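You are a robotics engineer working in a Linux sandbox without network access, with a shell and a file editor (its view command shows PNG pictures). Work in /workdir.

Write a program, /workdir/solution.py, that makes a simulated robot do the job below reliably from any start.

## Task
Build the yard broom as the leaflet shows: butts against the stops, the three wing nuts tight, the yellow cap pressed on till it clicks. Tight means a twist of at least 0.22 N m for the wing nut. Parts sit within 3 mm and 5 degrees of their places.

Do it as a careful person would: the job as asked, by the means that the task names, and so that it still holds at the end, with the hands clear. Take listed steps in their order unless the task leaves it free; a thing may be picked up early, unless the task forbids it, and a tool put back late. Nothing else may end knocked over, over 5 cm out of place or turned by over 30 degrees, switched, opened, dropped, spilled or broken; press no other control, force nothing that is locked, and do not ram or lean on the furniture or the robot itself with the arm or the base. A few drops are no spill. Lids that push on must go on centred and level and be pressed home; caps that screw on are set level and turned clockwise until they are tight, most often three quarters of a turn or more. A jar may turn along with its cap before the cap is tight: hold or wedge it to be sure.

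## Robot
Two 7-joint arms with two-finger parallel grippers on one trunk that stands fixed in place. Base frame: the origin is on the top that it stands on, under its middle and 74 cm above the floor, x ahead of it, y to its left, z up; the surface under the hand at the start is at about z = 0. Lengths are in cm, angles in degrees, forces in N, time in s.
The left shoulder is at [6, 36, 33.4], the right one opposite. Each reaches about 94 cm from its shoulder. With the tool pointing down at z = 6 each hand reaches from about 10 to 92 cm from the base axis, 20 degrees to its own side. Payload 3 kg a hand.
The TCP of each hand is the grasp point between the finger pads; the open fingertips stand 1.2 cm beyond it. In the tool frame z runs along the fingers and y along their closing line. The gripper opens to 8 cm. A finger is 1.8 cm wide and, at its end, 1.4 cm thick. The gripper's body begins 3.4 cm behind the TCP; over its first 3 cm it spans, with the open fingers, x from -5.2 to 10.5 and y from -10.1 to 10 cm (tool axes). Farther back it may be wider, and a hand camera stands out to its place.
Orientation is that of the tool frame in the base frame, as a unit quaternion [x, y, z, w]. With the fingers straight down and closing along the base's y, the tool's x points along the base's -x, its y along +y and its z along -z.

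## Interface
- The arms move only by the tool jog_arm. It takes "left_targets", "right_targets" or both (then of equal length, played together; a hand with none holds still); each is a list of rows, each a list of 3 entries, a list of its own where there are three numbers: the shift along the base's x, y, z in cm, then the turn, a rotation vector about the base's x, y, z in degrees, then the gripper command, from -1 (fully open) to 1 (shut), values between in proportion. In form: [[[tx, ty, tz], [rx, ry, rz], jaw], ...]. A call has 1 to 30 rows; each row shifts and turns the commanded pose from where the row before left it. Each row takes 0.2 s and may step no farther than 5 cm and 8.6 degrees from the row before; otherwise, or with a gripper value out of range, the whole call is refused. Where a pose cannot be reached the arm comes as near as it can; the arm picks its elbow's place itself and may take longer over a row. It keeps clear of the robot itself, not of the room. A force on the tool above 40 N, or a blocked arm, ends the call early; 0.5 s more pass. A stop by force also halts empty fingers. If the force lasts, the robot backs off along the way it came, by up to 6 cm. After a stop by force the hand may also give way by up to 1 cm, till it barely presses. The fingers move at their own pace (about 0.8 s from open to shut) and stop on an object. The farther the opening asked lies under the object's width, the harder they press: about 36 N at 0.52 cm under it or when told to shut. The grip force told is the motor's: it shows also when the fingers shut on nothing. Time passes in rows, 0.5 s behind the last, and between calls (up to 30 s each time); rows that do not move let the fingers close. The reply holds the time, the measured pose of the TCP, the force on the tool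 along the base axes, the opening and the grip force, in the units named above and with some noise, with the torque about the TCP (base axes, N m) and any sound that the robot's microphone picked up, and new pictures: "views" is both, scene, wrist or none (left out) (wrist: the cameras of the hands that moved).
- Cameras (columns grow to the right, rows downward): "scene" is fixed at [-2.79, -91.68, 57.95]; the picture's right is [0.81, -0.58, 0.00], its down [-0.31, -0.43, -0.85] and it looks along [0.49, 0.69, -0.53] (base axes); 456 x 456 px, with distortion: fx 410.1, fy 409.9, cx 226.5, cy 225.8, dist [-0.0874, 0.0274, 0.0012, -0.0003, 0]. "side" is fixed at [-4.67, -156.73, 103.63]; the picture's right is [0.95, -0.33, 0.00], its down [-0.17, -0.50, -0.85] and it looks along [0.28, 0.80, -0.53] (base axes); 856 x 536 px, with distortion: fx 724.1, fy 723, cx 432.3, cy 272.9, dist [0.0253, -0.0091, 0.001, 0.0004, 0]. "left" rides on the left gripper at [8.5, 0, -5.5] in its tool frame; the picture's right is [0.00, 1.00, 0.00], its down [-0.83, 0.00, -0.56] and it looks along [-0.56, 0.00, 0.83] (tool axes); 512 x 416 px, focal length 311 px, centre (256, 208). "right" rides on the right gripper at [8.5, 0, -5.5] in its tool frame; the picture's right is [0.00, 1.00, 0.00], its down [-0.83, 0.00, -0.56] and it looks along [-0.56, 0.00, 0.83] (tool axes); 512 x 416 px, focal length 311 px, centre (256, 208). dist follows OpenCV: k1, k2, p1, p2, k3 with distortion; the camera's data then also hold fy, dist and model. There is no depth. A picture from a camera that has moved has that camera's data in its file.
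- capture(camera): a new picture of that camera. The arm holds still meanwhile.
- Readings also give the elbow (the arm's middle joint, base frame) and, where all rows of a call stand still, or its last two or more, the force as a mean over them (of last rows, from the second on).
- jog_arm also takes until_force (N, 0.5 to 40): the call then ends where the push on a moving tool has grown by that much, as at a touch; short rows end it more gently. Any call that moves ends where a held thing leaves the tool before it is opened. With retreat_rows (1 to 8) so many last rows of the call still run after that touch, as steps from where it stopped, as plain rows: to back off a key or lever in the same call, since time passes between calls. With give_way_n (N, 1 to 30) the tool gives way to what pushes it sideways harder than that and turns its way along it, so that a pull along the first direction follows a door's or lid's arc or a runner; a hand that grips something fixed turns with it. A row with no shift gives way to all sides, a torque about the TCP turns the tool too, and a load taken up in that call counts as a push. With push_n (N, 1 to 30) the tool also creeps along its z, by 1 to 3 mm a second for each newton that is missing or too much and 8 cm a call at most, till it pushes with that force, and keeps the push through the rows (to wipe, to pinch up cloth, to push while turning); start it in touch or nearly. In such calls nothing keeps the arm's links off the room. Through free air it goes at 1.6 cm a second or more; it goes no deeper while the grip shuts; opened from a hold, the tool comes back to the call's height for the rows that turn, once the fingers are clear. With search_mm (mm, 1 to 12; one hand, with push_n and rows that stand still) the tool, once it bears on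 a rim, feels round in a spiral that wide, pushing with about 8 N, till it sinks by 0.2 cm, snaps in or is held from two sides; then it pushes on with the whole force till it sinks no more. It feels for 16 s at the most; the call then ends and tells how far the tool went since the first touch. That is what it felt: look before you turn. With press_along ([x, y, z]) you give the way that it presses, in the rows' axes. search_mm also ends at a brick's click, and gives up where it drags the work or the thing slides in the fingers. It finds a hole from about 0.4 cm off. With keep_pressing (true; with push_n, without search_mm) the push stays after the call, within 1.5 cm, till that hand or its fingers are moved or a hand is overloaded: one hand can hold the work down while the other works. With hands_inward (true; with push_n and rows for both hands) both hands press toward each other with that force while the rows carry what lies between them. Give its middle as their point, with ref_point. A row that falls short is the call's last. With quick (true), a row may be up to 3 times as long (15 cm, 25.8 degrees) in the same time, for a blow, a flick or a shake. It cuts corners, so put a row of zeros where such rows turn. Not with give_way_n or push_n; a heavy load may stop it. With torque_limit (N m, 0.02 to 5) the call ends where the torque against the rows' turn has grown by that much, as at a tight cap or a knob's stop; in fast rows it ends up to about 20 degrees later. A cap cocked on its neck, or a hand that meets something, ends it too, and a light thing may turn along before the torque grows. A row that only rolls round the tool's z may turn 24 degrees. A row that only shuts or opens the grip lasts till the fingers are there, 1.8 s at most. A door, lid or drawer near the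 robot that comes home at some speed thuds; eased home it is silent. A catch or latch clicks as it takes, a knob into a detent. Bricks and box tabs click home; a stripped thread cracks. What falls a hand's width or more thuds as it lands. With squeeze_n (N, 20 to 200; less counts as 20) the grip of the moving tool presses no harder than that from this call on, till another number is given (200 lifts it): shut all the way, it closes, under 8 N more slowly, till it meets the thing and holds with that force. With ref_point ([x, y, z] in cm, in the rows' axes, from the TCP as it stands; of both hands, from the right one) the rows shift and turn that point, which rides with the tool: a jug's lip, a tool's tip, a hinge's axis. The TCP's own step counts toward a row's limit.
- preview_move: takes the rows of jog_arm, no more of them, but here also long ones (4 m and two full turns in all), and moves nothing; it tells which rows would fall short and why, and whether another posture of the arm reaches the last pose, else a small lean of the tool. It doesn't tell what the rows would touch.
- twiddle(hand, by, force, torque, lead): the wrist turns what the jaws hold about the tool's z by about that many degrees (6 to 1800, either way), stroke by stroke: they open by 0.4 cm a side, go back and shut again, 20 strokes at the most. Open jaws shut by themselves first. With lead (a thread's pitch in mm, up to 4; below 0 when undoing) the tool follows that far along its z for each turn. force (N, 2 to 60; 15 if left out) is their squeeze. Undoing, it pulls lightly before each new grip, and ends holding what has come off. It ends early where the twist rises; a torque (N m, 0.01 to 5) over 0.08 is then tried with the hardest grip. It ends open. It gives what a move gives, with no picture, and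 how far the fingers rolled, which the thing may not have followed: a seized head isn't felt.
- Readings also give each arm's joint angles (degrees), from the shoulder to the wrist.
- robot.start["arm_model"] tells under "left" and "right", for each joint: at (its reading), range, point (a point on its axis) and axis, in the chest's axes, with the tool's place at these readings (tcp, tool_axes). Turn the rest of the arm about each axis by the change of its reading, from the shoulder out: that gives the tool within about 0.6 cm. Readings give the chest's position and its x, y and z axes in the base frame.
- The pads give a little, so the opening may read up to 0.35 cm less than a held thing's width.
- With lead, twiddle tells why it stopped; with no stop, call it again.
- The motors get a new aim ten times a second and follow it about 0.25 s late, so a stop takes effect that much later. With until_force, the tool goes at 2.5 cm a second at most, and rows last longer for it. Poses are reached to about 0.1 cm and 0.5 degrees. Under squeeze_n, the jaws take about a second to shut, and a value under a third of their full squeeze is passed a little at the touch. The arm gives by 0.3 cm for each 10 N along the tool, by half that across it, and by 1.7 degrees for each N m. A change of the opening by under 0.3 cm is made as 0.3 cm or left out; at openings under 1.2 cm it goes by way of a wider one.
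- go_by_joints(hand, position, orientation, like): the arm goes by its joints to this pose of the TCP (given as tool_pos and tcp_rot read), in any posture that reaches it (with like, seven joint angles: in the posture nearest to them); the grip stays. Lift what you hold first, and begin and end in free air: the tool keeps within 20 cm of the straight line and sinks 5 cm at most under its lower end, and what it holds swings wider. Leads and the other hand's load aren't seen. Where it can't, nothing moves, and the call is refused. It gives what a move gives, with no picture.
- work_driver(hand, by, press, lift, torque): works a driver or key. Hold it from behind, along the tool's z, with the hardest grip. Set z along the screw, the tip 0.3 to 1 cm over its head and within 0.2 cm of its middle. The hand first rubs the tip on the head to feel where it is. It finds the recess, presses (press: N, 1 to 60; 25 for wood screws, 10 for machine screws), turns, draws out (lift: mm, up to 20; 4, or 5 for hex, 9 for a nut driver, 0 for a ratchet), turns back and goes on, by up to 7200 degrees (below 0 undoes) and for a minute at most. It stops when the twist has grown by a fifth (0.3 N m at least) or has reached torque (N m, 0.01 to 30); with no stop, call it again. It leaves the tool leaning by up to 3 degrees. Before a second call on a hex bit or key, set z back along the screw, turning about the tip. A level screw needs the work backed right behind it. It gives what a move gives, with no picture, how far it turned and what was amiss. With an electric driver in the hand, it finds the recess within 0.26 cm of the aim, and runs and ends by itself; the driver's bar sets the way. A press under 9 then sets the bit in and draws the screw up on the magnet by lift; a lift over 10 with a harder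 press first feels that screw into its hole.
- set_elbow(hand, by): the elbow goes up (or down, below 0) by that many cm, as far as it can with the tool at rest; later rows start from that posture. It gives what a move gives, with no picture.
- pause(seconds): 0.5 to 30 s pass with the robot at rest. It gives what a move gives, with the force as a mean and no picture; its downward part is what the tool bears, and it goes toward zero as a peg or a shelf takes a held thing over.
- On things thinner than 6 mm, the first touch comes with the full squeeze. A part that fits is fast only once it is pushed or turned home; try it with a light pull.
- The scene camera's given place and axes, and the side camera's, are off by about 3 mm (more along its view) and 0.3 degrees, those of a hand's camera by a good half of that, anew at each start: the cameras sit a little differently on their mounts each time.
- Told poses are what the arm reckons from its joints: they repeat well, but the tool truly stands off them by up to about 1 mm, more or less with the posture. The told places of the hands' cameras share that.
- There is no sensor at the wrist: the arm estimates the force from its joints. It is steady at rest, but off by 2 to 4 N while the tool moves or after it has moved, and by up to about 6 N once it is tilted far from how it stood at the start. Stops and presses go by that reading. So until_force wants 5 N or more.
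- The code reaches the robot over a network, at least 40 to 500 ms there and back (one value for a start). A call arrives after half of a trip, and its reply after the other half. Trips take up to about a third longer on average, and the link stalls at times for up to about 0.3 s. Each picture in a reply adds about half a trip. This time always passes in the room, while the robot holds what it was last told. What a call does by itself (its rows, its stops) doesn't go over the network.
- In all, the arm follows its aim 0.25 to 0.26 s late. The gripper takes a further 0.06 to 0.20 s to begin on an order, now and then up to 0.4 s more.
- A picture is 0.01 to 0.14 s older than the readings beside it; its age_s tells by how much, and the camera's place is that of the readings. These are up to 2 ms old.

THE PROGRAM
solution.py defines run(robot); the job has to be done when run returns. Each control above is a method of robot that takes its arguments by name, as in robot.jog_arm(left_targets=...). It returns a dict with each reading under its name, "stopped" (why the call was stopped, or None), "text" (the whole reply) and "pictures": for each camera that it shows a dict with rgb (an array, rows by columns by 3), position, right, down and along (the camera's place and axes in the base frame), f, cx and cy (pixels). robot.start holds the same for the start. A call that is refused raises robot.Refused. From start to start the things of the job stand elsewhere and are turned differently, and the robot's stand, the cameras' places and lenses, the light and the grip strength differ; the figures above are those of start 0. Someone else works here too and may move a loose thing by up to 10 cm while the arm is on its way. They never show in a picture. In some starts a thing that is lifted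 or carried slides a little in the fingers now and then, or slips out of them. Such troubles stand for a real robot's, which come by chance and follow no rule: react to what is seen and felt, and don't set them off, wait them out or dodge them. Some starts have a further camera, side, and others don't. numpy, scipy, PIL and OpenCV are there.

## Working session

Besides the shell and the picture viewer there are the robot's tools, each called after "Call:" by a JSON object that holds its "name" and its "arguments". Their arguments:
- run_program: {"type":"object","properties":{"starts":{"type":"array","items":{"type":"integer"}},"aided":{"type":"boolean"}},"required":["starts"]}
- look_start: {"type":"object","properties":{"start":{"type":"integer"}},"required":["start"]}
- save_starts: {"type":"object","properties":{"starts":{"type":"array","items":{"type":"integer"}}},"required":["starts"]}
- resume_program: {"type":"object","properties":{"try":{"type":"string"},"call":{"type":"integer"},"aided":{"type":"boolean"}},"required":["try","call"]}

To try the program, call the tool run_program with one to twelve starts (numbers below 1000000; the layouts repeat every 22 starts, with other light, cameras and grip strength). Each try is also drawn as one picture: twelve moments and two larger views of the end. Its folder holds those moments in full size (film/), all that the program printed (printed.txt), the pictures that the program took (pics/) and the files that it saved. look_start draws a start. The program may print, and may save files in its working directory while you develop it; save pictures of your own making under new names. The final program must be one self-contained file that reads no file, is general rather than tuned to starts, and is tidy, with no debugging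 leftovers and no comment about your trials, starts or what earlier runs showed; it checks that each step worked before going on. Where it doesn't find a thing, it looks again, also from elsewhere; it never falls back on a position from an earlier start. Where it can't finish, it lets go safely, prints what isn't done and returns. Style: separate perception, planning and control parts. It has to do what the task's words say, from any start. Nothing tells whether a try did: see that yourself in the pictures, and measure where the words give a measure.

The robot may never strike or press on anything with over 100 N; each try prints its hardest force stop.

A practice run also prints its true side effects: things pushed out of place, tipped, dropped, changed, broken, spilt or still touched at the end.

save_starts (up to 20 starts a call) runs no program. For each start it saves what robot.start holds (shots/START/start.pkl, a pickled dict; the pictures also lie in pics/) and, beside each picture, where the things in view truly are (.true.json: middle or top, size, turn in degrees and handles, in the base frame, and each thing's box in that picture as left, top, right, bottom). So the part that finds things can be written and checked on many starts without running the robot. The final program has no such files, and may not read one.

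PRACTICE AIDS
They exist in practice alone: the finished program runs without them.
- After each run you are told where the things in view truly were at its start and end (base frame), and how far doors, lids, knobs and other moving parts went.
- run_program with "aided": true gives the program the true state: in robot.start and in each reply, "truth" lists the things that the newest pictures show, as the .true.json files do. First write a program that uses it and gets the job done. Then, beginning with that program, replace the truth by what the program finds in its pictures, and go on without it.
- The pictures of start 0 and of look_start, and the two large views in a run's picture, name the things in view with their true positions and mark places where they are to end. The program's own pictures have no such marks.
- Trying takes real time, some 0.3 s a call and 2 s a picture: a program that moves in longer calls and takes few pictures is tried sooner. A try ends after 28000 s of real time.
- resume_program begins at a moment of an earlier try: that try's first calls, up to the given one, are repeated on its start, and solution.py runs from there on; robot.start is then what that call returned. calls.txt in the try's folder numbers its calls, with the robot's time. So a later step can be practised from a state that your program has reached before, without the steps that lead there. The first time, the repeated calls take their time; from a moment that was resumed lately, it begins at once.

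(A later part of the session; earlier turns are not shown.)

```bash
cd /workdir; sed -n 481,947p src/p40*.py
```

```text
            (1, 45, min(right, -25), -10, 0),
            (0, 60 + shift, left - 6, -25, 0), (0, 32 + abs(shift), left - 6, -30, 0),
            (0, 36 + abs(shift), left + 10, -30, 12), (0, 62 + shift, left + 10, -25, 12)]


class Workshop:
    """What is known of the table, and the plans that follow from it."""

    def __init__(self, arms):
        self.arms = arms
        self.parts = []
        self.fixtures = [Thing(ARM_BASE, Pose(arm.shoulder * (1, 1, 0))) for arm in arms]
        self.fixtures += [Thing(POLE, Pose()), Thing(WALL, Pose((87.5, 0, 0)))]
        self.site = None
        self.barriers, self.refused, self.caution, self.dragging = {}, [], CAUTION, False

    def furnish(self, tray, leaflet, wall, tips):
        """Note the fixtures. The table beyond the bundles' tips is left to the other work."""
        self.parts = []
        self.fixtures[4:] = [Thing(TRAY, tray), Thing(LEAFLET, leaflet @ Pose(R=turn(-LEAFLET_LEAN * EY))),
                             Thing(WALL, Pose.flat(0, wall, 0, 90)), Thing(OTHER_WORK, Pose((tips - 3.5) * EY))]
        for arm, other in zip(self.arms, self.arms[::-1]):
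            arm.wall = wall
            arm.parking = self.parking_stance(arm)
            self.barriers[other] = arm.barrier(arm.parking)

    def all(self, kind):
        return [thing for thing in self.parts + self.fixtures if thing.kind is kind]

    def loose(self, kind):
        return [thing for thing in self.all(kind) if not thing.seat]

    def fitted(self, kind):
        return [thing for thing in self.all(kind) if thing.seat]

    def one(self, kind):
        return self.all(kind)[0]

    def head(self):
        """The part by which the broom's place is seen."""
        return (self.fitted(COVER) or self.all(SHELL))[0]

    def free_seats(self, kind):
        return [seat for seat in kind.seats
                if all(np.linalg.norm((seat.p - thing.seat.p)[:2]) > 1.0 for thing in self.fitted(kind))]

    def team(self):
        """The arm that works at the handle's end, and the one that works at the head meanwhile."""
        first = int(np.argmax(self.team_comforts(self.site.R[None], self.site.p[None])))
        return self.arms[first], self.arms[1 - first]

    def steadying(self, kind):
        """The arm and the grasp that keep the broom still, by the end of its handle or by the cover's knob."""
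        arm, fixed = self.team()[kind is COVER], Obstacles(self.fixtures)
        grasps = (cover_grasps(self.site) if kind is COVER else
                  [Grasp(tool_pose((x, 0, FINGERTIP - 0.65), yaw), 2 * SPIGOT_RADIUS, 3.6) for x in (29, 26, 23) for yaw in (180, 0)])
        for grasp in grasps:
            if self.allows(arm, self.site @ kind.seats[0] @ grasp.tool, grasp.opening, fixed):
                return arm, grasp._replace(peek=0.0)
        self.refused.clear()
        raise Trouble(f"the broom cannot be held by its {kind.name}")

    def seat_at(self, kind, pose):
        """The free seat, if any, into which a thing at this pose has fallen when its turn had come."""
        earlier = STEPS[:[step[0] for step in STEPS].index(kind)]
        if kind in (SHELL, GRIP, CAP) or any(self.loose(step[0]) for step in earlier):
            return None
        return next((seat for seat in self.free_seats(kind) if lies_at(kind, pose, self.site @ seat)), None)

    def turners(self, seat):
        """The arms that can give a nut in this seat half a turn at a stroke, the one with most ease first."""
        fixed, spot = Obstacles(self.fixtures), self.site(seat.p + NUT_GRIP * EZ)
        arms = [arm for arm in self.arms if all(self.allows(arm, tool_pose(spot, arm.mid_yaw(spot) + yaw), WING_CLEARANCE, fixed)
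                                                for yaw in range(-90, 91, 30))]
        return sorted(arms, key=lambda arm: -min(arm.comfort(spot), 5.0))

    def team_comforts(self, axes, origins):
        """Per arm at the handle's end and per pose of the shell: how well within reach the work of both arms lies."""
        ends = [np.min([arm.comfort(axes @ (x * EX) + origins) for x in (27, 34, 41)], axis=0) + 1.5 for arm in self.arms]
        heads = [np.min([arm.comfort(axes @ stud + origins) for stud in STUDS], axis=0) + 1.0 for arm in self.arms]
        return np.minimum(ends, heads[::-1])

    def obstacles(self, *but, also=()):
        return Obstacles([thing for thing in [*self.parts, *self.fixtures, *also] if thing not in but])

    def rooms(self, kind):
        """The rooms that the broom comes to fill before a thing of this kind is fitted.

        Till the shell is in place, bundles may lie where the fan will be.
        """
        last = 0 if kind is BUNDLE and self.loose(SHELL) else [step[0] for step in STEPS].index(kind)
        return [Thing(room, self.site) for room in {room.name: room for _, _, room in STEPS[:last + 1]}.values()]

    def set_site(self, pose):
        """The shell is to lie here, or lies here with all that is fitted to it."""
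        self.site = pose
        for thing in self.parts:
            if thing.seat:
                thing.pose = pose @ thing.seat

    def correct(self, thing, pose):
        """A part of the broom has been seen at this pose; from now on it moves with the broom from there."""
        thing.pose, thing.seat = pose, self.site.inv() @ pose

    def floor(self, spot):
        """The height of what a small thing at this spot would lie on."""
        plates = ((self.one(TRAY), rectangle(*TRAY_HALF), TRAY_TOP), (self.one(COVER), OUTLINE, COVER_THICK))
        tops = [thing.pose.p[2] + top for thing, outline, top in plates if within(outline, thing.pose.inv()(spot))]
        if self.fitted(BUNDLE) and Obstacles(self.fitted(BUNDLE)).clearances(np.array([spot]))[0] < 0.5:
            tops.append(2.5)
        return max(tops, default=0.0)

    def floors(self, spot):
        """The heights on which a small thing near this spot may lie. A nut may have fallen on its stud."""
        on_stud = self.fitted(WASHER) and np.linalg.norm((self.site(STUDS) - spot)[:, :2], axis=1).min() < 1.5
        return {self.floor(spot + 1.5 * level(yaw)) for yaw in range(0, 360, 45)} | ({THREAD_START} if on_stud else set())

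    def vacant(self, points):
        """Which of these points lie on no known thing but the tray."""
        leaflet = self.one(LEAFLET)
        local = leaflet.pose.inv()(points * (1, 1, 0))
        known = Obstacles([t for t in self.parts + self.fixtures if not t.lost and t.kind not in (TRAY, LEAFLET)])
        return (known.clearances(points) > 0.7) & ((local[:, 0] < -0.5) | (np.abs(local[:, 1]) > LEAFLET_HALF + 2))

    def is_new(self, kind, pose):
        """Whether a thing at this pose is none of those of its kind whose places are known."""
        places = [(other.middle, other.pose.p) for other in self.all(kind) if not other.lost]
        if kind is BUNDLE:
            return all(np.linalg.norm(np.cross(np.subtract(ends, pose.p), pose.R[:, 0]), axis=1).max() > 1.2
                       or np.linalg.norm(ends[1] - pose.p) > 6.0 for ends in places)
        return all(np.linalg.norm((middle - pose(middle_of(kind)))[:2]) > 1.3 for middle, _ in places)

    def in_the_way(self, body, margin):
        return Obstacles([thing for thing in self.parts if not thing.seat]).near(body, margin)

    def site_costs(self, axes, origins):
        """Per pose of the shell: how strained the arms are there, and how much must go by way of the table."""
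        def comfort(point):
            return np.array([arm.comfort(axes @ point + origins) for arm in self.arms])

        knob, fan = KNOB_X * EX, [slot(number)(15 * EX) for number in (0, 7)]
        errands = [(self.one(BAR).middle, knob, 3.0), (self.one(COVER).pose(knob), knob, 1.5),
                   (self.one(HANDLE).pose(11 * EX), 12 * EX, 0.5)]
        errands += [(bundle.pose(15 * EX), np.mean(fan, axis=0), 0.7) for bundle in self.all(BUNDLE)]
        errands += [(washer.middle, stud, 0.7) for washer in self.all(WASHER) for stud in STUDS]
        costs = sum(cost * np.all(np.minimum(comfort(place), [[arm.comfort(source)] for arm in self.arms]) < 0.5, axis=0)
                    for source, place, cost in errands)
        alone = np.min([comfort(place).max(0) for place in (*fan, *STUDS, 12 * EX)], axis=0)
        together = self.team_comforts(axes, origins).max(0)
        return costs - 2 * np.minimum(alone, 3) - np.minimum(together, 3) + 50 * (np.minimum(alone, together) < 0)

    def roomy_sites(self):
        """The axes and origins of the shell's poses at which the broom and the hands keep clear of the fixtures."""
        fixed, axes, origins = Obstacles(self.fixtures), [], []
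        spots = GRID[(GRID[:, 0] > 20) & (GRID[:, 0] < 64) & (GRID[:, 1] % 2 == 0)]
        rooms = [(fixed.clearances(GRID, z), balls([solid._replace(high=(*solid.high[:2], solid.low[2]))
                                                    for room in kinds for solid in room.solids], 3.0))
                 for z, kinds in ((1.0, (TAIL_ROOM, LANE_ROOM, FAN_ROOM, HEAD_ROOM)), (7.0, (HAND_ROOM,)))]
        for yaw in range(2, 360, 4):
            free = spots
            for clearances, body in rooms:
                for points in np.array_split(moved(Pose.flat(0, 0, 0, yaw), body), 8):
                    free = free[np.all(clearances[grid_cells(free[:, None] + points[:, :2])] > 0.9, axis=1)]
            axes += [turn(yaw * EZ)] * len(free)
            origins += [(*spot, 0.0) for spot in free]
        return np.reshape(axes, (-1, 3, 3)), np.reshape(origins, (-1, 3))

    def likely_sites(self, count):
        """Poses for the shell, well apart, that leave room for the broom; each with its cost, best first."""
        axes, origins = self.roomy_sites()
        costs = self.site_costs(axes, origins)
        loose = Obstacles([thing for thing in self.parts if thing.kind is not SHELL])
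        head, rest = balls(HEAD_ROOM.solids, 2.5), balls(FAN_ROOM.solids + LANE_ROOM.solids + TAIL_ROOM.solids, 2.5)
        found = []
        for number in np.argsort(costs)[:min(1500, np.sum(costs < 40))]:
            pose = Pose(origins[number], axes[number])
            cost = sum(2.0 if thing.kind is BUNDLE else 1.0 for thing in loose.near(moved(pose, head), 1.0))
            found.append((costs[number] + cost + 0.3 * len(loose.near(moved(pose, rest), 0.5)), pose))
        sites = []
        for cost, pose in sorted(found, key=lambda site: site[0]):
            if all(np.linalg.norm(pose(STUDS) - other(STUDS), axis=1).max() > 4.0 for _, other in sites):
                sites.append((cost, pose))
        return sites[:count]

    def rehearse(self, site):
        """Play the whole job through in thought; tell how much has to go by way of the table."""
        shop, cost = copy.copy(self), 0.0
        shop.parts, shop.site = [copy.copy(thing) for thing in self.parts], site
        if not all([shop.steadying(HANDLE), shop.steadying(COVER), *(shop.team()[1] in shop.turners(s) for s in NUT.seats[::6])]):
            raise Trouble("the nuts are out of reach")
        for _ in range(MOST_MOVES):
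            way = shop.next_move()
            if way is None:
                return cost
            way.thing.seat = way.seat
            way.thing.pose = way.target if way.seat else way.thing.kind.rest(way.target)
            cost += 0 if way.seat else 8.0 if way.grasp.opening == 0 else 3.0 if way.thing.kind in (WASHER, BAR) else 0.6
            if cost > 45:
                break
            log('   ', way.thing.kind.name, way.arm.side, 'IN' if way.seat else way.thing.middle[:2])
        raise Trouble("the plan leads nowhere")

    def choose_site(self):
        """The best of the first few likely sites at which the whole job can be done."""
        workable = []
        for cost, site in self.likely_sites(12):
            try:
                workable.append((cost + self.rehearse(site), site))
                log('site', fp(site), round(cost, 1), round(workable[-1][0], 1))
            except Trouble as trouble:
                log('site', fp(site), round(cost, 1), trouble)
                continue
            if len(workable) == 3:
                break
        if not workable:
            raise Trouble("there is no room to build the broom")
        self.site = min(workable, key=lambda choice: choice[0])[1]

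    def parking_stance(self, arm):
        """High up and drawn in, turned away from the other arm, as far as the wall lets hand and elbow."""
        walls, pinch = Obstacles(self.all(WALL)), np.clip(27 - arm.wall + arm.shoulder[1], 0, 10)
        for yaw in np.sign(arm.shoulder[1]) * np.arange(50, -31, -10):
            stance = np.r_[arm.shoulder[:2] + (32 + pinch) * level(yaw)[:2], 42 - 0.6 * pinch, yaw, 0, 0]
            if not walls.near(moved(stance_pose(stance), gripper_balls(8.0)), 6.0):
                break
        return stance

    def allows(self, arm, tool, opening, obstacles, peek=0.0):
        """Whether the arm can come down to this tool pose from above."""
        if tool.R[2, 2] > -0.3 or np.linalg.norm((tool.p - arm.shoulder)[:2]) > 90:
            return False
        stance, hand = arm.stance(tool), gripper_balls(round(opening, 1))
        body, above = moved(tool, hand), [backed(stance, HOVER), backed(stance, HOVER, peek)]
        way = np.array([stance, raised(stance, LIFT), *above])
        return (lowest(body) > -0.05 and arm.ease(way) > 0 and not obstacles.near(body, 0.1)
                and not any(other is arm and np.all(np.abs(stance - failed) < (2, 2, 10, 12, 5, 5)) for other, failed in self.refused)
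                and not obstacles.arm_gaps(arm, way).any() and arm.passes(way, self.barriers[arm], self.caution)
                and not any(obstacles.near(moved(stance_pose(up), hand), 0.9) for up in above))

    def picks(self, thing, pose, exact=False, without=(), also=(), under=np.inf):
        """The arms and grasps, under a cost, by which a thing at this pose can be taken, were some things gone or others there."""
        obstacles = self.obstacles(thing, *without, also=also)
        askew = thing.kind not in (GRIP, CAP) and not is_level(pose) or thing.kind in (GRIP, CAP) and abs(pose.R[2, 0]) > 0.09
        if exact and askew or obstacles.pin(moved(pose, balls(thing.kind.solids))):
            return []
        grasps = [grasp._replace(peek=grasp.peek * exact) for grasp in thing.kind.grasps(pose)
                  if grasp.cost < under and (grasp.exact or not exact)]
        return [(arm, grasp) for grasp in grasps for arm in self.arms
                if self.allows(arm, pose @ grasp.tool, grasp.opening, obstacles, grasp.peek)
                and not obstacles.near(moved(pose @ grasp.tool, gripper_balls(round(grasp.width, 1))), 0.0)]

    def effort(self, way):
        """What a transfer costs: a poor grasp, much turning, a strained arm."""
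        start, goal = (way.arm.stance(end @ way.grasp.tool) for end in (way.thing.pose, way.target))
        return way.grasp.cost + abs(goal[3] - start[3]) / 60 - min(way.arm.ease([start, goal]), 6.0)

    def fittings(self, thing, picks, seats):
        """The transfers by which these picks go on into these seats."""
        fixed = Obstacles(self.fixtures)
        arms = self.turners(seats[0]) if thing.kind is NUT else self.team()[:1] if thing.kind in (GRIP, CAP) else self.arms
        return (Transfer(thing, arm, grasp, self.site @ seat, seat) for arm, grasp in picks if arm in arms
                for seat in seats if self.allows(arm, self.site @ seat @ grasp.tool, grasp.opening, fixed))

    def fitters(self, thing, seats):
        """The arms that can put a thing in one of these seats."""
        grasps = [grasp for grasp in thing.kind.grasps(self.site @ seats[0]) if grasp.exact]
        return [arm for arm in self.arms if any(self.fittings(thing, [(arm, grasp) for grasp in grasps], seats))]

    def deliveries(self, thing, seats):
        """The ways to bring a thing to one of these seats, best first."""
        return sorted(self.fittings(thing, self.picks(thing, thing.pose, exact=True), seats), key=self.effort)

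    def parkings(self, thing, picks, takers):
        """Ways to set a thing down clear of all else and of the broom, best within reach of one of the takers."""
        others = self.obstacles(thing)
        room = np.min([others.clearances(GRID) - 1.6, Obstacles(self.rooms(thing.kind)).clearances(GRID) - 2.0,
                       GRID[:, 0] - 12.0, 78.0 - GRID[:, 0]], axis=0)
        spots = GRID[(room > 0) & np.all(GRID % 2 == 0, axis=1)]
        spots = np.column_stack([spots, np.zeros(len(spots))])
        reach = np.max([arm.comfort(spots) for arm in takers], axis=0)
        base = np.linalg.norm(spots - thing.middle, axis=1) / 10 - np.minimum(reach, 0) * 2 - np.minimum(reach, 8) / 3
        body, choices = balls(thing.kind.solids, 2.5), []
        for number, (arm, grasp) in enumerate(picks[:12]):
            for spin in range(-180, 180, 15):
                tool = tool_pose((0, 0, 0), arm.stance(thing.pose @ grasp.tool)[3] + spin, grasp.put)
                target = tool @ grasp.tool.inv()
                height = 0.08 - min(lowest(moved(target, body)), -lowest_corner(grasp.put))
                target = target.shifted(height * EZ - target(middle_of(thing.kind)) * (1, 1, 0))
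                tool, footprint = target @ grasp.tool, moved(target, body)
                need = footprint[:, 3] + 6.0 * (footprint[:, 2] > 6)
                spare = np.min(room[grid_cells(spots[:, None, :2] + footprint[:, :2])] - need, axis=1)
                free = spots[spare > 0]
                if not len(free):
                    continue
                stances = arm.stance(tool) + np.column_stack([free, np.zeros_like(free)])
                ease = np.minimum(arm.eases(stances), arm.eases(raised(stances, LIFT)))
                costs = ((base - np.minimum(spare, 2.5))[spare > 0] + grasp.cost + number / 4 + abs(spin) / 60
                         - np.minimum(ease, 4) / 2 + 1000 * (ease <= 0))
                for rank in range(8):
                    best = np.argmin(costs)
                    if costs[best] < 500:
                        choices.append((costs[best] + rank, arm, grasp, target.shifted(free[best])))
                    costs[np.linalg.norm(free - free[best], axis=1) < 5.0] += 1000
        for _, arm, grasp, target in sorted(choices, key=lambda choice: choice[0]):
            if self.allows(arm, target @ grasp.tool, grasp.opening, others):
                yield Transfer(thing, arm, grasp, target)

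    def side_step(self, thing, seats=None):
        """A move of a thing to where it can be fitted from, or at least nearer to that; None if there is none.

        Without seats it must go in any case, and any place will do from which it can be taken again.
        """
        wanted, rooms = seats or self.free_seats(thing.kind), self.rooms(thing.kind)
        takers = self.fitters(thing, wanted) or self.arms
        picks = sorted(self.picks(thing, thing.pose), key=lambda pick: self.effort(Transfer(thing, *pick, thing.pose)))

        def merit(pose):
            if any(self.fittings(thing, self.picks(thing, pose, exact=True, also=rooms), wanted)):
                return 3
            arms = [arm for arm, _ in self.picks(thing, pose, also=rooms, under=LAST_RESORT)]
            return bool(arms) + any(arm in takers for arm in arms)

        best = (merit(thing.pose) if seats else 0, None)
        for count, way in enumerate(itertools.islice(self.parkings(thing, picks, takers) if picks else (), 150)):
            best = max(best, (merit(thing.kind.rest(way.target)), way), key=lambda choice: choice[0])
            if best[0] == 3 or best[1] and (count > 60 or way.grasp.cost >= LAST_RESORT and best[0] == 2):
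                break
        return best[1]

    def drag(self, thing):
        """A pull of a thing, under the shut fingers, to where it can be taken or has more room; None if there is none."""
        others, body, middle = self.obstacles(thing), thing.body, thing.middle
        gaps = others.gaps(body, 2.0)
        top = np.max((body[:, 2] + body[:, 3])[np.linalg.norm((body[:, :3] - middle)[:, :2], axis=1) < 1.6])
        tools = [tool_pose((*middle[:2], top), yaw, pitch) @ Pose((-0.9 * np.sign(pitch), aside, -FINGERTIP))
                 for aside in (0, 0.8, -0.8) for pitch in (0, -20, 20) for yaw in thing.pose.yaw + np.arange(90, 450, 30)]
        touches = [(arm, tool) for tool in tools for arm in self.arms if self.allows(arm, tool, 0.0, others)]
        merits = []
        for yaw, length in itertools.product(thing.pose.yaw + np.arange(0, 360, 30), (2.0, 4.0, 7.0)) if touches else ():
            shift = length * level(yaw)
            steps = [body + (*share * shift, 0) for share in np.linspace(0.2, 1, 5)]
            if np.all(others.gaps(np.vstack(steps), 2.0) > np.minimum(gaps, 0.2) - 0.15):
                costs = [grasp.cost for _, grasp in self.picks(thing, thing.pose.shifted(shift))]
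                merits.append((np.sum(others.gaps(steps[-1], 2.0) - gaps) + 10 - min(costs, default=60) / 6 - length / 5, shift))
        for merit, shift in sorted(merits, key=lambda choice: -choice[0]):
            for arm, tool in touches[:24] if merit > 0 else ():
                if all(self.allows(arm, tool.shifted(share * shift), 0.0, others) for share in (0.5, 1)):
                    return Transfer(thing, arm, Grasp(thing.pose.inv() @ tool, 0.0, 0.0, touch=True), thing.pose.shifted(shift))

    def make_way(self, things, seats=None):
        """A side step of one of these things or, failing that, of a thing that keeps the hands from one; at last a drag."""
        blockers = (other for thing in things for other in self.parts if other is not thing and not other.seat
                    and len(self.picks(thing, thing.pose, without=[other])) > len(self.picks(thing, thing.pose)))
        stuck = [thing for thing in things if self.dragging and not self.picks(thing, thing.pose)]
        neighbours = (other for thing in stuck for other in self.in_the_way(thing.body, 2.0) if other is not thing)
        for way in itertools.chain((self.side_step(thing, seats) for thing in things), map(self.side_step, blockers),
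                                   map(self.drag, itertools.chain(stuck, neighbours))):
            if way:
                return way
        raise Trouble(f"the {things[0].kind.name} cannot be moved")

    def next_bundle(self):
        """A move toward filling the groove that has least in its way, best with a bundle that is in the way."""
        body = balls(BUNDLE.solids)
        blocked = {seat: self.in_the_way(moved(self.site @ seat, body), 2.0) for seat in self.free_seats(BUNDLE)}
        seat = min(blocked, key=lambda s: len(blocked[s]) - 0.9 * any(thing.kind is BUNDLE for thing in blocked[s]))
        bundles = sorted([thing for thing in blocked[seat] if thing.kind is BUNDLE] or self.loose(BUNDLE),
                         key=lambda bundle: -sum(bundle in things for things in blocked.values()))
        if any(thing is not bundles[0] for thing in blocked[seat]):
            return self.make_way([t for t in blocked[seat] if t.kind is not BUNDLE] or bundles[::-1])
        ways = (way for bundle in bundles for way in self.deliveries(bundle, [seat]))
        return next(ways, None) or self.make_way(bundles, [seat])

    def hemmed_in(self):
        """The parts that can be taken now, but not once the broom has grown beside them."""
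        for thing in self.parts:
            rooms = self.rooms(thing.kind) if thing.kind in (WASHER, NUT, GRIP, CAP) else self.rooms(SHELL)
            if (thing.kind is not SHELL and Obstacles(rooms).near(thing.body, 10.0) and self.picks(thing, thing.pose)
                    and not self.picks(thing, thing.pose, also=rooms)):
                yield thing

    def next_part(self, kind, room):
        """A move toward filling the seat of this kind that the fewest loose parts can get to."""
        blockers = [t for t in self.in_the_way(moved(self.site, balls(room.solids)), 1.0) if t.kind is not kind]
        if blockers:
            return self.make_way(blockers)
        if kind is SHELL:
            for way in filter(None, map(self.side_step, self.hemmed_in())):
                return way
        groups = [list(seats) for _, seats in itertools.groupby(self.free_seats(kind), lambda seat: tuple(seat.p))]
        seats, ways = min(((seats, [way for thing in self.loose(kind) for way in self.deliveries(thing, seats)])
                           for seats in groups), key=lambda choice: len({way.thing for way in choice[1]}))
        if not ways:
            return self.make_way(self.loose(kind), seats)
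        return min(ways, key=self.effort)

    def next_move(self):
        """The transfer that the job calls for next; None when all is fitted. The means grow bolder till there is one."""
        for self.caution, self.dragging in ((CAUTION, False), (DARING, False), (DARING, True)):
            try:
                return self.plan_move()
            except Trouble:
                if self.dragging:
                    self.refused.clear()
                    raise

    def plan_move(self):
        """A standing grip is laid down early, lest it be knocked over; else the leaflet sets the order."""
        grip = self.one(GRIP)
        if is_upright(grip.pose, 0) and self.picks(grip, grip.pose, under=LAST_RESORT):
            way = self.side_step(grip)
            if way and way.grasp.cost < LAST_RESORT:
                return way
        for kind, _, room in STEPS:
            if self.loose(kind):
                return self.next_bundle() if kind is BUNDLE else self.next_part(kind, room)
        return None

    def routes(self, arm, start, goal, opening, load, obstacles, barrier):
        """Ways from one stance to another, clear of the obstacles and the other arm: up, across, by a hub if need be, down.

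        A way may come as near to a thing as its ends do.
        """
        bodies = ([] if load is None else [load]) + [gripper_balls(round(opening, 1))]
        first_gap, last_gap = (gap_between(arm.bulk(end), barrier) - 0.3 for end in (start, goal))
        leeway = min(CAUTION, first_gap, max(last_gap, DARING - 1.0))
        margins = [np.minimum(obstacles.gaps(moved(stance_pose(start), body), 0.9),
                              np.maximum(obstacles.gaps(moved(stance_pose(goal), body), 0.9), 0.1)) - 0.1 for body in bodies]
        arm_margins = obstacles.arm_gaps(arm, start) * 1.1

        def clear(stances):
            stances = np.vstack([stances[:1]] + [between(a, b, 2.5, 6.0) for a, b in zip(stances, stances[1:])])
            if (arm.ease(stances[1:]) < min(0.0, arm.ease(start) - 1.0) or not arm.passes(stances, barrier, leeway)
                    or np.any(obstacles.arm_gaps(arm, stances[1:]) < arm_margins)):
                return False
            axes = stance_axes(stances)
            for body, margin in zip(bodies, margins):
                points = (body[:, :3] @ axes.transpose(0, 2, 1) + stances[:, None, :3]).reshape(-1, 3)
                swept = np.column_stack([points, np.tile(body[:, 3], len(stances))])
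                if (lowest(swept) < 0.5 or np.any(obstacles.gaps(swept, 0.9) < margin)
                        or body is load and gap_between(swept, barrier[:len(arm.HAND_BULK)]) < 2.0):
                    return False
            return True

        first, last = (end * (1, 1, 1, 1, 0, 0) for end in (start, goal))
        crossings = [[start, goal], [start, first, last, goal]]
        for x, y in itertools.product(range(30, 62, 6), range(-48, 84, 8)):
            turns = [np.array([x, y, 0, yaw, 0, 0]) for yaw in (start[3], (start[3] + goal[3]) / 2, goal[3])]
            crossings += [[start, turns[1], goal], [start, *turns[::2], goal], [start, first, *turns[::2], last, goal]]
        choices = [(rise + 3 * len(way) + np.linalg.norm(np.diff(np.array(way)[:, :2], axis=0), axis=1).sum(), rise, way)
                   for way in crossings for rise in (0, 3, 7, 12, 20, 30)]
        for _, rise, way in sorted(choices, key=lambda choice: choice[0])[:400]:
            way = np.array(way)
            way[:, 2] = np.maximum(way[:, 2], min(start[2], goal[2]) + rise)
            if clear(way):
                yield [*way, goal]

    def lookouts(self):
        """Spots from over which the whole of the work's part of the table can be seen."""
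        first, last = self.one(OTHER_WORK).pose.p[1] + 12, self.all(WALL)[-1].pose.p[1] - 18
        return np.array(list(itertools.product((30, 54), np.linspace(first, last, 5))))

    def viewpoints(self, arm, eye, near):
        """Stances that put the hand camera at this place, looking down; those like a given stance first."""
        tools = [tool_pose(eye, near[3] + yaw, -20) @ Pose(-CAMERA_MOUNT.p) for yaw in range(0, 360, 20)]
        stances = [arm.stance(tool) for tool in tools if self.allows(arm, tool, 8.0, self.obstacles())]
        return sorted(stances, key=lambda s: abs(s[3] - near[3]) / 30 - min(arm.ease(s), 4.0))
```

```bash
cd /workdir; cat dev/hooks.py dev/full.py dev/ed.py dev/tl.py dev/refits.py dev/ck.py build.py; nproc; free -g
```

```text
# ---------------- dev hooks (not in the final program) ----------------
import sys, pickle, time, os, traceback
np.set_printoptions(precision=2, suppress=True, linewidth=220)
_log = open('log.txt', 'w', buffering=1)
_out = sys.stdout
def log(*a): print(*a, file=_log)
def fp(p): return f'({p.p[0]:.2f},{p.p[1]:.2f},{p.p[2]:.2f} y{p.yaw:.1f} t{np.degrees(np.arcsin(np.clip(p.R[2,0],-1,1))):.1f},{np.degrees(np.arcsin(np.clip(p.R[2,1],-1,1))):.1f})'
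def swivel(r, h):
    sh = np.array([6, 36 if h == 'left' else -36, 33.4]); z = Rotation.from_quat(r[h + '_tcp_rot']).as_matrix()[:, 2]
    hub = np.array(r[h + '_tool_pos']) - 20.7 * z - sh
    return float(np.cross(EZ, unit(hub * (1, 1, 0))) @ (np.array(r[h + '_elbow']) - sh))
class Spy:
    def __init__(s, robot, n0=0): s.r = robot; s.n = n0; s.start = robot.start; s.Refused = robot.Refused
    def __getattr__(s, name):
        f = getattr(s.r, name)
        def call(**kw):
            r = f(**kw); s.n += 1; s.last = r
            hs = [h for h in ('left', 'right') if h + '_targets' in kw or kw.get('hand') == h]
            opts = {k: v for k, v in kw.items() if not k.endswith('_targets')}
            if name == 'preview_move':
                short = [r.get(h + ' hand would fall short') for h in hs]
                if any(short): log(f'  #{s.n} preview', hs, str(short)[:160])
                return r
            t = ''
            for h in hs:
                q = Rotation.from_matrix(Rotation.from_quat(r[h + '_tcp_rot']).as_matrix() * (-1, 1, -1)).as_euler('ZYX', degrees=True) * (1, -1, 1)
                t += f" {h[0].upper()}{len(kw.get(h + '_targets', []))} {np.array(r[h + '_tool_pos'])} {np.round(q, 1)} F{np.array(r[h + '_wrist_force'])} Mz{r[h + '_moment'][2]} w{r[h + '_width']} e{swivel(r, h):.0f}"
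            extra = {k: v for k, v in r.items() if not k.startswith(('left', 'right', 'chest')) and k not in ('text', 'clock', 'pictures', 'stopped', 'truth')}
            log(f"  #{s.n} {r['clock']:.1f}{'' if name == 'jog_arm' else ' ' + name}{t}", opts or '', r['stopped'] or '', extra or '')
            return r
        return call
_views = []
_look = Hand.look
def _spy_look(self):
    v = _look(self); v.n = self.robot.n
    P = dict(self.reply['pictures'][self.side]); P['rgb'] = np.asarray(P['rgb'], np.uint8)
    P.update(hand=self.side, width=self.width, offset=(self.camera.offset.p, self.camera.offset.R), gains=self.camera.gains, truth=self.reply.get('truth'))
    if SAVE_VIEWS: pickle.dump(P, open(f'v{v.n:04d}.pkl', 'wb'))
    return v
SAVE_VIEWS = True
Hand.look = _spy_look
KINDS = {k.name: k for k in list(globals().values()) if isinstance(k, Kind)}
class _P(pickle.Pickler):
    def persistent_id(s, o):
        if isinstance(o, Kind): return ('kind', o.name)
        if isinstance(o, Spy): return ('robot',)
        if isinstance(o, type) and o.__name__ in globals() and globals()[o.__name__] is o and o.__module__ == Pose.__module__: return ('class', o.__name__)
def save_state(job, name):
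    rep = {h: h.reply for h in job.hands}
    for h in job.hands: h.reply = None
    _P(open(f'ck_{name}.pkl', 'wb')).dump(job)
    for h in job.hands: h.reply = rep[h]
    log(f'== checkpoint {name} at call {job.hands[0].robot.n}')
    open('ck.txt', 'a').write(f'{name} {job.hands[0].robot.n}\n')
def load_state(robot, run, name):
    n = [int(l.split()[1]) for l in open(f'/workdir/runs/{run}/ck.txt') if l.split()[0] == name][-1]
    spy = Spy(robot, n)
    class U(pickle.Unpickler):
        def persistent_load(s, pid): return KINDS[pid[1]] if pid[0] == 'kind' else spy if pid[0] == 'robot' else globals()[pid[1]]
    job = U(open(f'/workdir/runs/{run}/ck_{name}.pkl', 'rb')).load()
    for h in job.hands: h.read(robot.start)
    return job
_survey = Handler.survey
def _spy_survey(self, tour):
    pics = []; _pic = Hand.picture
    def pic(h):
        P = _pic(h); Q = dict(P); Q['rgb'] = np.asarray(Q['rgb'], np.uint8); Q.update(hand=h.side, width=h.width); pics.append(Q); return P
    Hand.picture = pic
    try: return _survey(self, tour)
    finally:
        Hand.picture = _pic
        k0 = len([f for f in os.listdir('.') if f.startswith('sv')])
        for k, Q in enumerate(pics): pickle.dump(Q, open(f'sv{k0 + k}.pkl', 'wb'))
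Handler.survey = _spy_survey
def dump_shop(w, name='shop.pkl'):
    pickle.dump(([(t.kind.name, t.pose.p, t.pose.R) for t in w.parts], [(t.kind.name, t.pose.p, t.pose.R) for t in w.fixtures]), open(name, 'wb'))
def checkpoint(job):
    save_state(job, f'p{job.progress():g}'); log('cpu', round(time.process_time()))
def guarded(job, **kw):
    try: job.work(**kw); print('done' if not job.undone() else 'paused')
    except Exception:
        traceback.print_exc(file=_log); print('FAILED', traceback.format_exc()[-250:]); save_state(job, 'fail')
_run = run
def run(robot):
    job = Job(Spy(robot))
    guarded(job)
    try: job.stand_down()
    except Exception: traceback.print_exc(file=_log); print('STAND DOWN FAILED')
    if job.undone(): print(job.undone())
    log('END', job.undone(), 'cpu', round(time.process_time()))
def sub(path, old, new):
    path='/workdir/src/'+[f for f in __import__('os').listdir('/workdir/src') if f.startswith(path)][0]
    s=open(path).read()
    assert s.count(old)==1, (path, s.count(old), old[:60])
    open(path,'w').write(s.replace(old,new))
def cut(path, a, b, new):
    path='/workdir/src/'+[f for f in __import__('os').listdir('/workdir/src') if f.startswith(path)][0]
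    s=open(path).read()
    assert s.count(a)==1, (path, s.count(a), a)
    i=s.index(a); j=s.index(b,i+1) if b else len(s)
    open(path,'w').write(s[:i]+new+s[j:])
import sys; sys.path.insert(0,'/workdir/dev')
from prog import *
import prog, pickle, glob, time
from vis import L, mont
np.set_printoptions(precision=3,suppress=True,linewidth=200)
def draw(view,items,sc=1,box=None,gain=1.0):
    im=np.clip(view.rgb*gain,0,255).astype(np.uint8)
    im[view.clear==0]//=2
    if sc!=1: im=cv2.resize(im,None,fx=sc,fy=sc,interpolation=cv2.INTER_CUBIC)
    for k,(shape,pose) in enumerate(items):
        pts=gather(shape(pose.inv()(view.eye.p)))[0]
        for u,v in view.project(pose(pts)):
            if abs(u)<3000 and abs(v)<3000:
                if sc>1: cv2.circle(im,(int((u+.5)*sc),int((v+.5)*sc)),1,[(255,0,0),(0,255,0),(255,0,255)][k%3],-1)
                elif 0<=u<511 and 0<=v<415: im[int(v+.5),int(u+.5)]=[(255,0,0),(0,255,0),(255,0,255)][k%3]
    if box is not None:
        b=[max(int(x*sc),0) for x in box]; im=im[b[1]:b[3],b[0]:b[2]]
    return im
def around(view,p,r): 
    u,v=view.project(p); u=np.clip(u,r,512-r); v=np.clip(v,r,416-r); return (u-r,v-r,u+r,v+r)
def survey_views(run):
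    Ps=[L(run,f'sv{k}') for k in range(8)]; cams={h:Camera() for h in('left','right')}
    for h in cams: calibrate(cams[h],[P for P in Ps if P['hand']==h],8.0)
    return [View(P,cams[P['hand']],8.0) for P in Ps]
RUNS=[f'005_start{s}' for s in (1,2,3,6,7,10,12,16)]
f=lambda p:f'({p.p[0]:.2f},{p.p[1]:.2f},{p.p[2]:.2f} y{p.yaw:.1f} t{np.degrees(np.arcsin(p.R[2,0])):.1f},{np.degrees(np.arcsin(np.clip(p.R[2,1],-1,1))):.1f})'
_c={}
def closeup(name,run='004_start0'):
    P=L(run,name); h=P['hand']
    if (run,h) not in _c:
        c=Camera(); calibrate(c,[pickle.load(open(f'/workdir/shots/{run.split("start")[1]}/start.pkl','rb'))['pictures'][h]],8.0); _c[run,h]=c
    return View(P,_c[run,h],P['width'])
def V(run,n):
    run=sorted(glob.glob(f'/workdir/runs/{run}*'))[0]; P=pickle.load(open(f'{run}/v{n:04d}.pkl','rb'))
    c=Camera(); c.offset=Pose(*P['offset']); c.gains=P['gains']; v=View(P,c,P['width']); v.truth=P.get('truth'); return v
def raw(v,gain=1.0): return np.clip(v.rgb*gain,0,255).astype(np.uint8)
"""Yield (run, view number, kind, pose before, pose after, share) from the logs."""
import re,glob
from tl import *
def pp(m):
    x,y,z,yaw,a,b=map(float,m)
    X=np.cos(np.radians(a))*level(yaw)+np.sin(np.radians(a))*EZ
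    if abs(a)>89: return standing((x,y,z))
    Y0=level(yaw+90); Z0=np.cross(X,Y0); s=np.clip(np.sin(np.radians(b))/Z0[2],-1,1); Y=np.sqrt(1-s*s)*Y0+s*Z0
    return Pose((x,y,z),np.column_stack([X,Y,np.cross(X,Y)]))
P=r'\((\S+),(\S+),(\S+) y(\S+) t(\S+),(\S+)\)'
def refits(pattern,kind):
    for f in sorted(glob.glob(f'/workdir/runs/{pattern}/log.txt')):
        n=None
        for l in open(f):
            if "'views': 'wrist'" in l: n=int(l.split()[0][1:])
            m=re.match(rf'refit {kind} {P} -> {P} (\S+)',l)
            if m: g=m.groups(); yield f.split('/')[-2],n,pp(g[:6]),pp(g[6:12]),float(g[12])
"""Load a checkpoint offline."""
import sys; sys.path.insert(0,'/workdir/dev')
from tl import *
import prog
prog.log=lambda *a:None; prog.fp=f
KINDS={k.name:k for k in vars(prog).values() if isinstance(k,Kind)}
def ck(run,name):
    class U(pickle.Unpickler):
        def persistent_load(s,pid): return KINDS[pid[1]] if pid[0]=='kind' else None if pid[0]=='robot' else getattr(prog,pid[1])
        def find_class(s,m,n):
            return getattr(prog,n) if hasattr(prog,n) and not m.startswith(('numpy','scipy','builtins','collections')) else super().find_class(m,n)
    return U(open(sorted(glob.glob(f'/workdir/runs/{run}*'))[0]+f'/ck_{name}.pkl','rb')).load()
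import glob,sys
parts=sorted(glob.glob('/workdir/src/p*.py'))
code=''.join(open(p).read() for p in parts)
open('/workdir/dev/prog.py','w').write(code)
if len(sys.argv)>1:
    extra='' if sys.argv[1]=='final' else open('/workdir/dev/hooks.py').read()+''.join(open(f'/workdir/dev/{a}').read() for a in sys.argv[1:] if a!='dbg')
    open('/workdir/solution.py','w').write(code+extra)
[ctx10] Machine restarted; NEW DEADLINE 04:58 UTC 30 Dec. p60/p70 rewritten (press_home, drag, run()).
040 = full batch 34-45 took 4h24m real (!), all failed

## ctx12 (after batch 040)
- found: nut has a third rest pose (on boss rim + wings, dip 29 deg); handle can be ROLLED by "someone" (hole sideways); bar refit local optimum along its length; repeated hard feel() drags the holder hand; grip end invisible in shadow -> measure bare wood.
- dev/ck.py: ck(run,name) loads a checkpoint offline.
2
               total        used        free      shared  buff/cache   available
Mem:               3           0           3           0           0           3
Swap:              0           0           0
```

```bash
cd /workdir; grep -h "heard" runs/040*/log.txt | cut -c1-260 | head -20; echo; grep -h "^on handle\|^pushed\|^pressed" runs/040_start37*/log.txt runs/040_start44*/log.txt | cut -c1-200 | head -60
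```

```text
  #1180 1719.3 L22 [45.36 43.53  1.95] [70.7  0.8 -0.3] F[ 6.9 18.6 -0.2] Mz0.14 w0.0 e-2 {'until_force': 22}  {'heard': 'snap'}
  #179 308.2 L4 [ 46.03 -10.88   8.79] [-89.6   0.8  -0.3] F[-0.5 -0.2  2.6] Mz0.06 w0.0 e3  stopped in row 4 (left hand): the held thing left the tool; the commanded pose is now the measured one {'heard': 'thud', 'stopped in row 4 (left hand)': 'the held thin
  #1232 2336.4 R22 [ 38.07 -37.31   1.88] [-84.    0.3   0.4] F[ -0.1 -21.    1.3] Mz-0.02 w0.0 e1 {'until_force': 22}  {'heard': 'snap'}

pushed 10 0.15803276566927238 [-0.5  0.3  0.7] None
pushed 25 -0.736969231123286 [ 4.9 15.6  1.2] None
on handle grip (0.02,-0.05,0.02 y0.5 t0.0,-0.0) 0.77 0.58
pushed 12 -0.1781512364175839 [ 2.   6.8 -1.3] None
on handle cap (0.11,-0.06,-0.00 y-0.0 t0.0,-0.0) 0.77 0.64
pressed 22 [-0.39 -1.39  0.15] [ 6.9 18.6 -0.2] snap
on handle cap (0.10,-0.05,0.00 y0.1 t0.0,-0.0) 0.86 0.82
pressed 30 [-0.38 -1.27  0.05] [ 7.7 21.8 -0.8] None
on handle cap (0.14,-0.05,-0.00 y-0.0 t0.0,-0.0) 0.82 0.73
pressed 37 [-0.38 -1.24  0.03] [ 5.8 20.   0.2] None
on handle cap (0.14,-0.05,0.01 y-0.0 t0.0,-0.0) 0.75 0.59
on handle cap (0.15,-0.04,0.01 y0.0 t0.0,-0.0) 0.8 0.68
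pressed 22 [-0.39 -1.35  0.03] [ 6.5 20.1 -1.8] None
on handle cap (0.11,-0.06,0.00 y0.0 t0.0,-0.0) 0.82 0.73
pressed 30 [-0.43 -1.29  0.01] [ 7.4 21.2 -2.1] None
on handle cap (0.13,-0.05,0.00 y0.0 t0.0,-0.0) 0.82 0.73
pressed 37 [-0.4  -1.31  0.03] [ 6.7 20.6 -0.6] None
on handle cap (0.13,-0.05,-0.00 y0.1 t0.0,-0.0) 0.82 0.73
on handle cap (0.14,-0.04,0.01 y-0.1 t0.0,-0.0) 0.84 0.77
pressed 22 [-0.38 -1.22 -0.  ] [0.  1.8 0.2] None
on handle cap (0.07,-0.04,-0.00 y0.1 t0.0,-0.0) 0.95 1.0
pressed 30 [-0.35 -1.23  0.03] [ 7.9 22.  -2.7] None
on handle cap (0.13,-0.05,0.01 y0.1 t0.0,-0.0) 0.8 0.68
pressed 37 [-0.41 -1.26  0.06] [ 7.  21.9 -1.4] None
on handle cap (0.12,-0.04,0.00 y0.1 t0.0,-0.0) 0.84 0.77
on handle cap (0.14,-0.05,0.01 y-0.0 t0.0,-0.0) 0.82 0.73
pressed 22 [-0.43 -1.3   0.06] [1.2 2.7 1.1] None
on handle cap (0.07,-0.03,0.00 y0.0 t0.0,-0.0) 0.93 0.95
pressed 30 [-0.45 -1.24  0.05] [ 7.5 20.7 -3.8] None
on handle cap (0.12,-0.05,0.00 y-0.0 t0.0,-0.0) 0.84 0.77
pressed 37 [-0.4  -1.28  0.03] [ 5.9 21.6 -2.8] None
on handle cap (0.14,-0.05,0.00 y-0.1 t0.0,-0.0) 0.82 0.73
on handle cap (0.11,-0.05,0.00 y-0.1 t0.0,-0.0) 0.84 0.77
pressed 22 [-0.49 -1.29  0.04] [ 6.7 20.3 -1.5] None
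on handle cap (0.11,-0.04,-0.01 y-0.1 t0.0,-0.0) 0.86 0.82
pressed 30 [-0.4  -1.32  0.08] [ 6.5 21.6 -2.6] None
on handle cap (0.13,-0.05,0.01 y-0.0 t0.0,-0.0) 0.8 0.68
pressed 37 [-0.44 -1.3   0.07] [ 8.9 21.8 -3. ] None
on handle cap (0.12,-0.04,0.01 y-0.1 t0.0,-0.0) 0.84 0.77
on handle cap (0.11,-0.03,-0.00 y-0.0 t0.0,-0.0) 0.84 0.77
pressed 22 [-0.35 -1.27  0.08] [0.  1.9 0.8] None
on handle cap (0.06,-0.05,0.01 y0.0 t0.0,-0.0) 0.95 1.0
pressed 30 [-0.37 -1.19  0.02] [ 7.5 20.4 -1.6] None
on handle cap (0.14,-0.03,0.01 y-0.0 t0.0,-0.0) 0.77 0.64
pressed 37 [-0.39 -1.35  0.07] [ 8.1 23.7 -1.2] None
on handle cap (0.13,-0.04,0.01 y0.1 t-0.0,-0.0) 0.82 0.73
on handle cap (0.09,-0.05,0.01 y-0.0 t0.0,-0.0) 0.84 0.77
pressed 22 [-0.38 -1.23  0.04] [ 6.9 19.9  0. ] None
on handle cap (0.12,0.02,0.00 y0.1 t0.0,-0.0) 0.84 0.77
pressed 30 [-0.4  -1.28  0.02] [ 6.7 21.1 -1. ] None
on handle cap (0.13,-0.04,0.00 y-0.0 t0.0,-0.0) 0.8 0.68
pressed 37 [-0.44 -1.26  0.09] [ 7.1 21.3  0. ] None
on handle cap (0.14,-0.05,0.01 y-0.0 t0.0,-0.0) 0.77 0.64
on handle cap (0.13,-0.04,0.00 y0.0 t0.0,-0.0) 0.82 0.73
pressed 22 [-0.35 -1.29  0.05] [ 0.5  1.7 -0.1] None
on handle cap (0.04,0.00,0.00 y-0.1 t0.0,-0.0) 0.89 0.86
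pressed 30 [-0.33 -1.2  -0.  ] [ 8.8 19.7 -1.2] None
on handle cap (0.12,-0.03,0.01 y-0.0 t0.0,-0.0) 0.82 0.73
pressed 37 [-0.36 -1.32  0.04] [ 6.  22.2 -2.3] None
on handle cap (0.11,-0.05,0.01 y0.1 t0.0,-0.0) 0.82 0.73
```

```bash
cd /workdir; for d in runs/040*; do echo "== $d"; grep -h "^TROUBLE" $d/log.txt | cut -c1-110 | uniq -c | head -8; tail -1 $d/log.txt | cut -c1-200; done
```

```text
== runs/040_start34
      1 TROUBLE the right hand has no clear way
      1 TROUBLE the bundle is not where it was
      1 TROUBLE the bundle does not lie as it did
      1 TROUBLE the clamp bar does not go on its studs
      1 TROUBLE the handle is not where it was
      1 TROUBLE a bundle does not lie in its groove
      1 TROUBLE the bundle does not lie as it did
      1 TROUBLE a bundle does not lie in its groove
END ['3 bundle to fit', '1 handle to fit', '1 cover to fit', '3 washer to fit', '3 wing nut to fit', '1 grip to fit', '1 cap to fit', 'butts to bring to the stops', 'wing nuts to tighten'] cpu 256
== runs/040_start35
      1 TROUBLE the wing nut does not lie as it did
      1 TROUBLE the cover is not where it was
      1 TROUBLE the fingers met something over the wing nut
      1 TROUBLE the wing nut does not lie as it did
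     10 TROUBLE the rows must be a list of 1 to 30 entries
END ['1 grip to fit', '1 cap to fit', 'wing nuts to tighten'] cpu 159
== runs/040_start36
      2 TROUBLE the shell slipped out of the fingers
      1 TROUBLE a bundle does not lie in its groove
      1 TROUBLE the handle slipped out of the fingers
      1 TROUBLE a bundle does not lie in its groove
      1 TROUBLE the bundle is not where it was
      1 TROUBLE the bundle does not lie as it did
      1 TROUBLE the fingers met something over the bundle
      1 TROUBLE the bundle is not where it was
END ['1 bundle to fit', '1 handle to fit', '1 cover to fit', '3 washer to fit', '3 wing nut to fit', '1 grip to fit', '1 cap to fit', 'butts to bring to the stops', 'wing nuts to tighten'] cpu 122
== runs/040_start37
      1 TROUBLE the handle is not where it was
     11 TROUBLE the cap does not go home
END ['a cap to bring home'] cpu 100
== runs/040_start38
      6 TROUBLE the wing nut does not lie as it did
     10 TROUBLE the rows must be a list of 1 to 30 entries
END ['1 grip to fit', '1 cap to fit', 'wing nuts to tighten'] cpu 181
== runs/040_start39
      1 TROUBLE the bundle slipped out of the fingers
      1 TROUBLE the right hand has no clear way
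      1 TROUBLE a bundle does not lie in its groove
      1 TROUBLE the fingers missed the bundle
      1 TROUBLE the bundle is not where it was
      1 TROUBLE a bundle does not lie in its groove
      1 TROUBLE the fingers missed the bundle
      4 TROUBLE the bundle cannot be moved
END ['3 bundle to fit', '1 handle to fit', '1 cover to fit', '3 washer to fit', '3 wing nut to fit', '1 grip to fit', '1 cap to fit', 'butts to bring to the stops', 'wing nuts to tighten'] cpu 150
== runs/040_start40
      1 TROUBLE the right hand has no clear way
      6 TROUBLE the wing nut does not lie as it did
      1 TROUBLE the fingers missed the wing nut
      1 TROUBLE the right hand has no clear way
      4 TROUBLE the wing nut is not where it was
END ['1 wing nut to fit', '1 grip to fit', '1 cap to fit', 'wing nuts to tighten'] cpu 176
== runs/040_start41
      1 TROUBLE the handle is not where it was
      1 TROUBLE the bundle slipped out of the fingers
      1 TROUBLE the handle is not where it was
      1 TROUBLE a bundle does not lie in its groove
      1 TROUBLE the fingers missed the bundle
      2 TROUBLE the bundle is not where it was
      5 TROUBLE the bundle cannot be moved
END ['2 bundle to fit', '1 handle to fit', '1 cover to fit', '3 washer to fit', '3 wing nut to fit', '1 grip to fit', '1 cap to fit', 'butts to bring to the stops', 'wing nuts to tighten'] cpu 114
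== runs/040_start42
      1 TROUBLE the handle is not where it was
      6 TROUBLE the wing nut does not lie as it did
      1 TROUBLE the cover is not where it was
      1 TROUBLE the wing nut does not lie as it did
      1 TROUBLE the grip does not go home
      1 TROUBLE the cover is not where it was
      1 TROUBLE the right hand has no clear way
      8 TROUBLE the right arm was held up: out of reach
END ['1 cap to fit'] cpu 180
== runs/040_start43
      1 TROUBLE the wing nut does not lie as it did
      1 TROUBLE the handle is not where it was
      1 TROUBLE a bundle does not lie in its groove
      2 TROUBLE the bundle is not where it was
      6 TROUBLE the fingers met something over the bundle
END ['3 bundle to fit', '1 handle to fit', '1 cover to fit', '3 washer to fit', '3 wing nut to fit', '1 grip to fit', '1 cap to fit', 'butts to bring to the stops', 'wing nuts to tighten'] cpu 124
== runs/040_start44
      1 TROUBLE the wing nut does not lie as it did
      1 TROUBLE the fingers missed the wing nut
     11 TROUBLE the cap does not go home
END ['a cap to bring home'] cpu 131
== runs/040_start45
      1 TROUBLE the shell does not lie as it did
      1 TROUBLE the left hand has no clear way
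      1 TROUBLE the wing nut does not lie as it did
      6 TROUBLE the rows must be a list of 1 to 30 entries
      1 TROUBLE the right hand has no clear way
      3 TROUBLE the rows must be a list of 1 to 30 entries
END ['1 grip to fit', '1 cap to fit', 'wing nuts to tighten'] cpu 142
```

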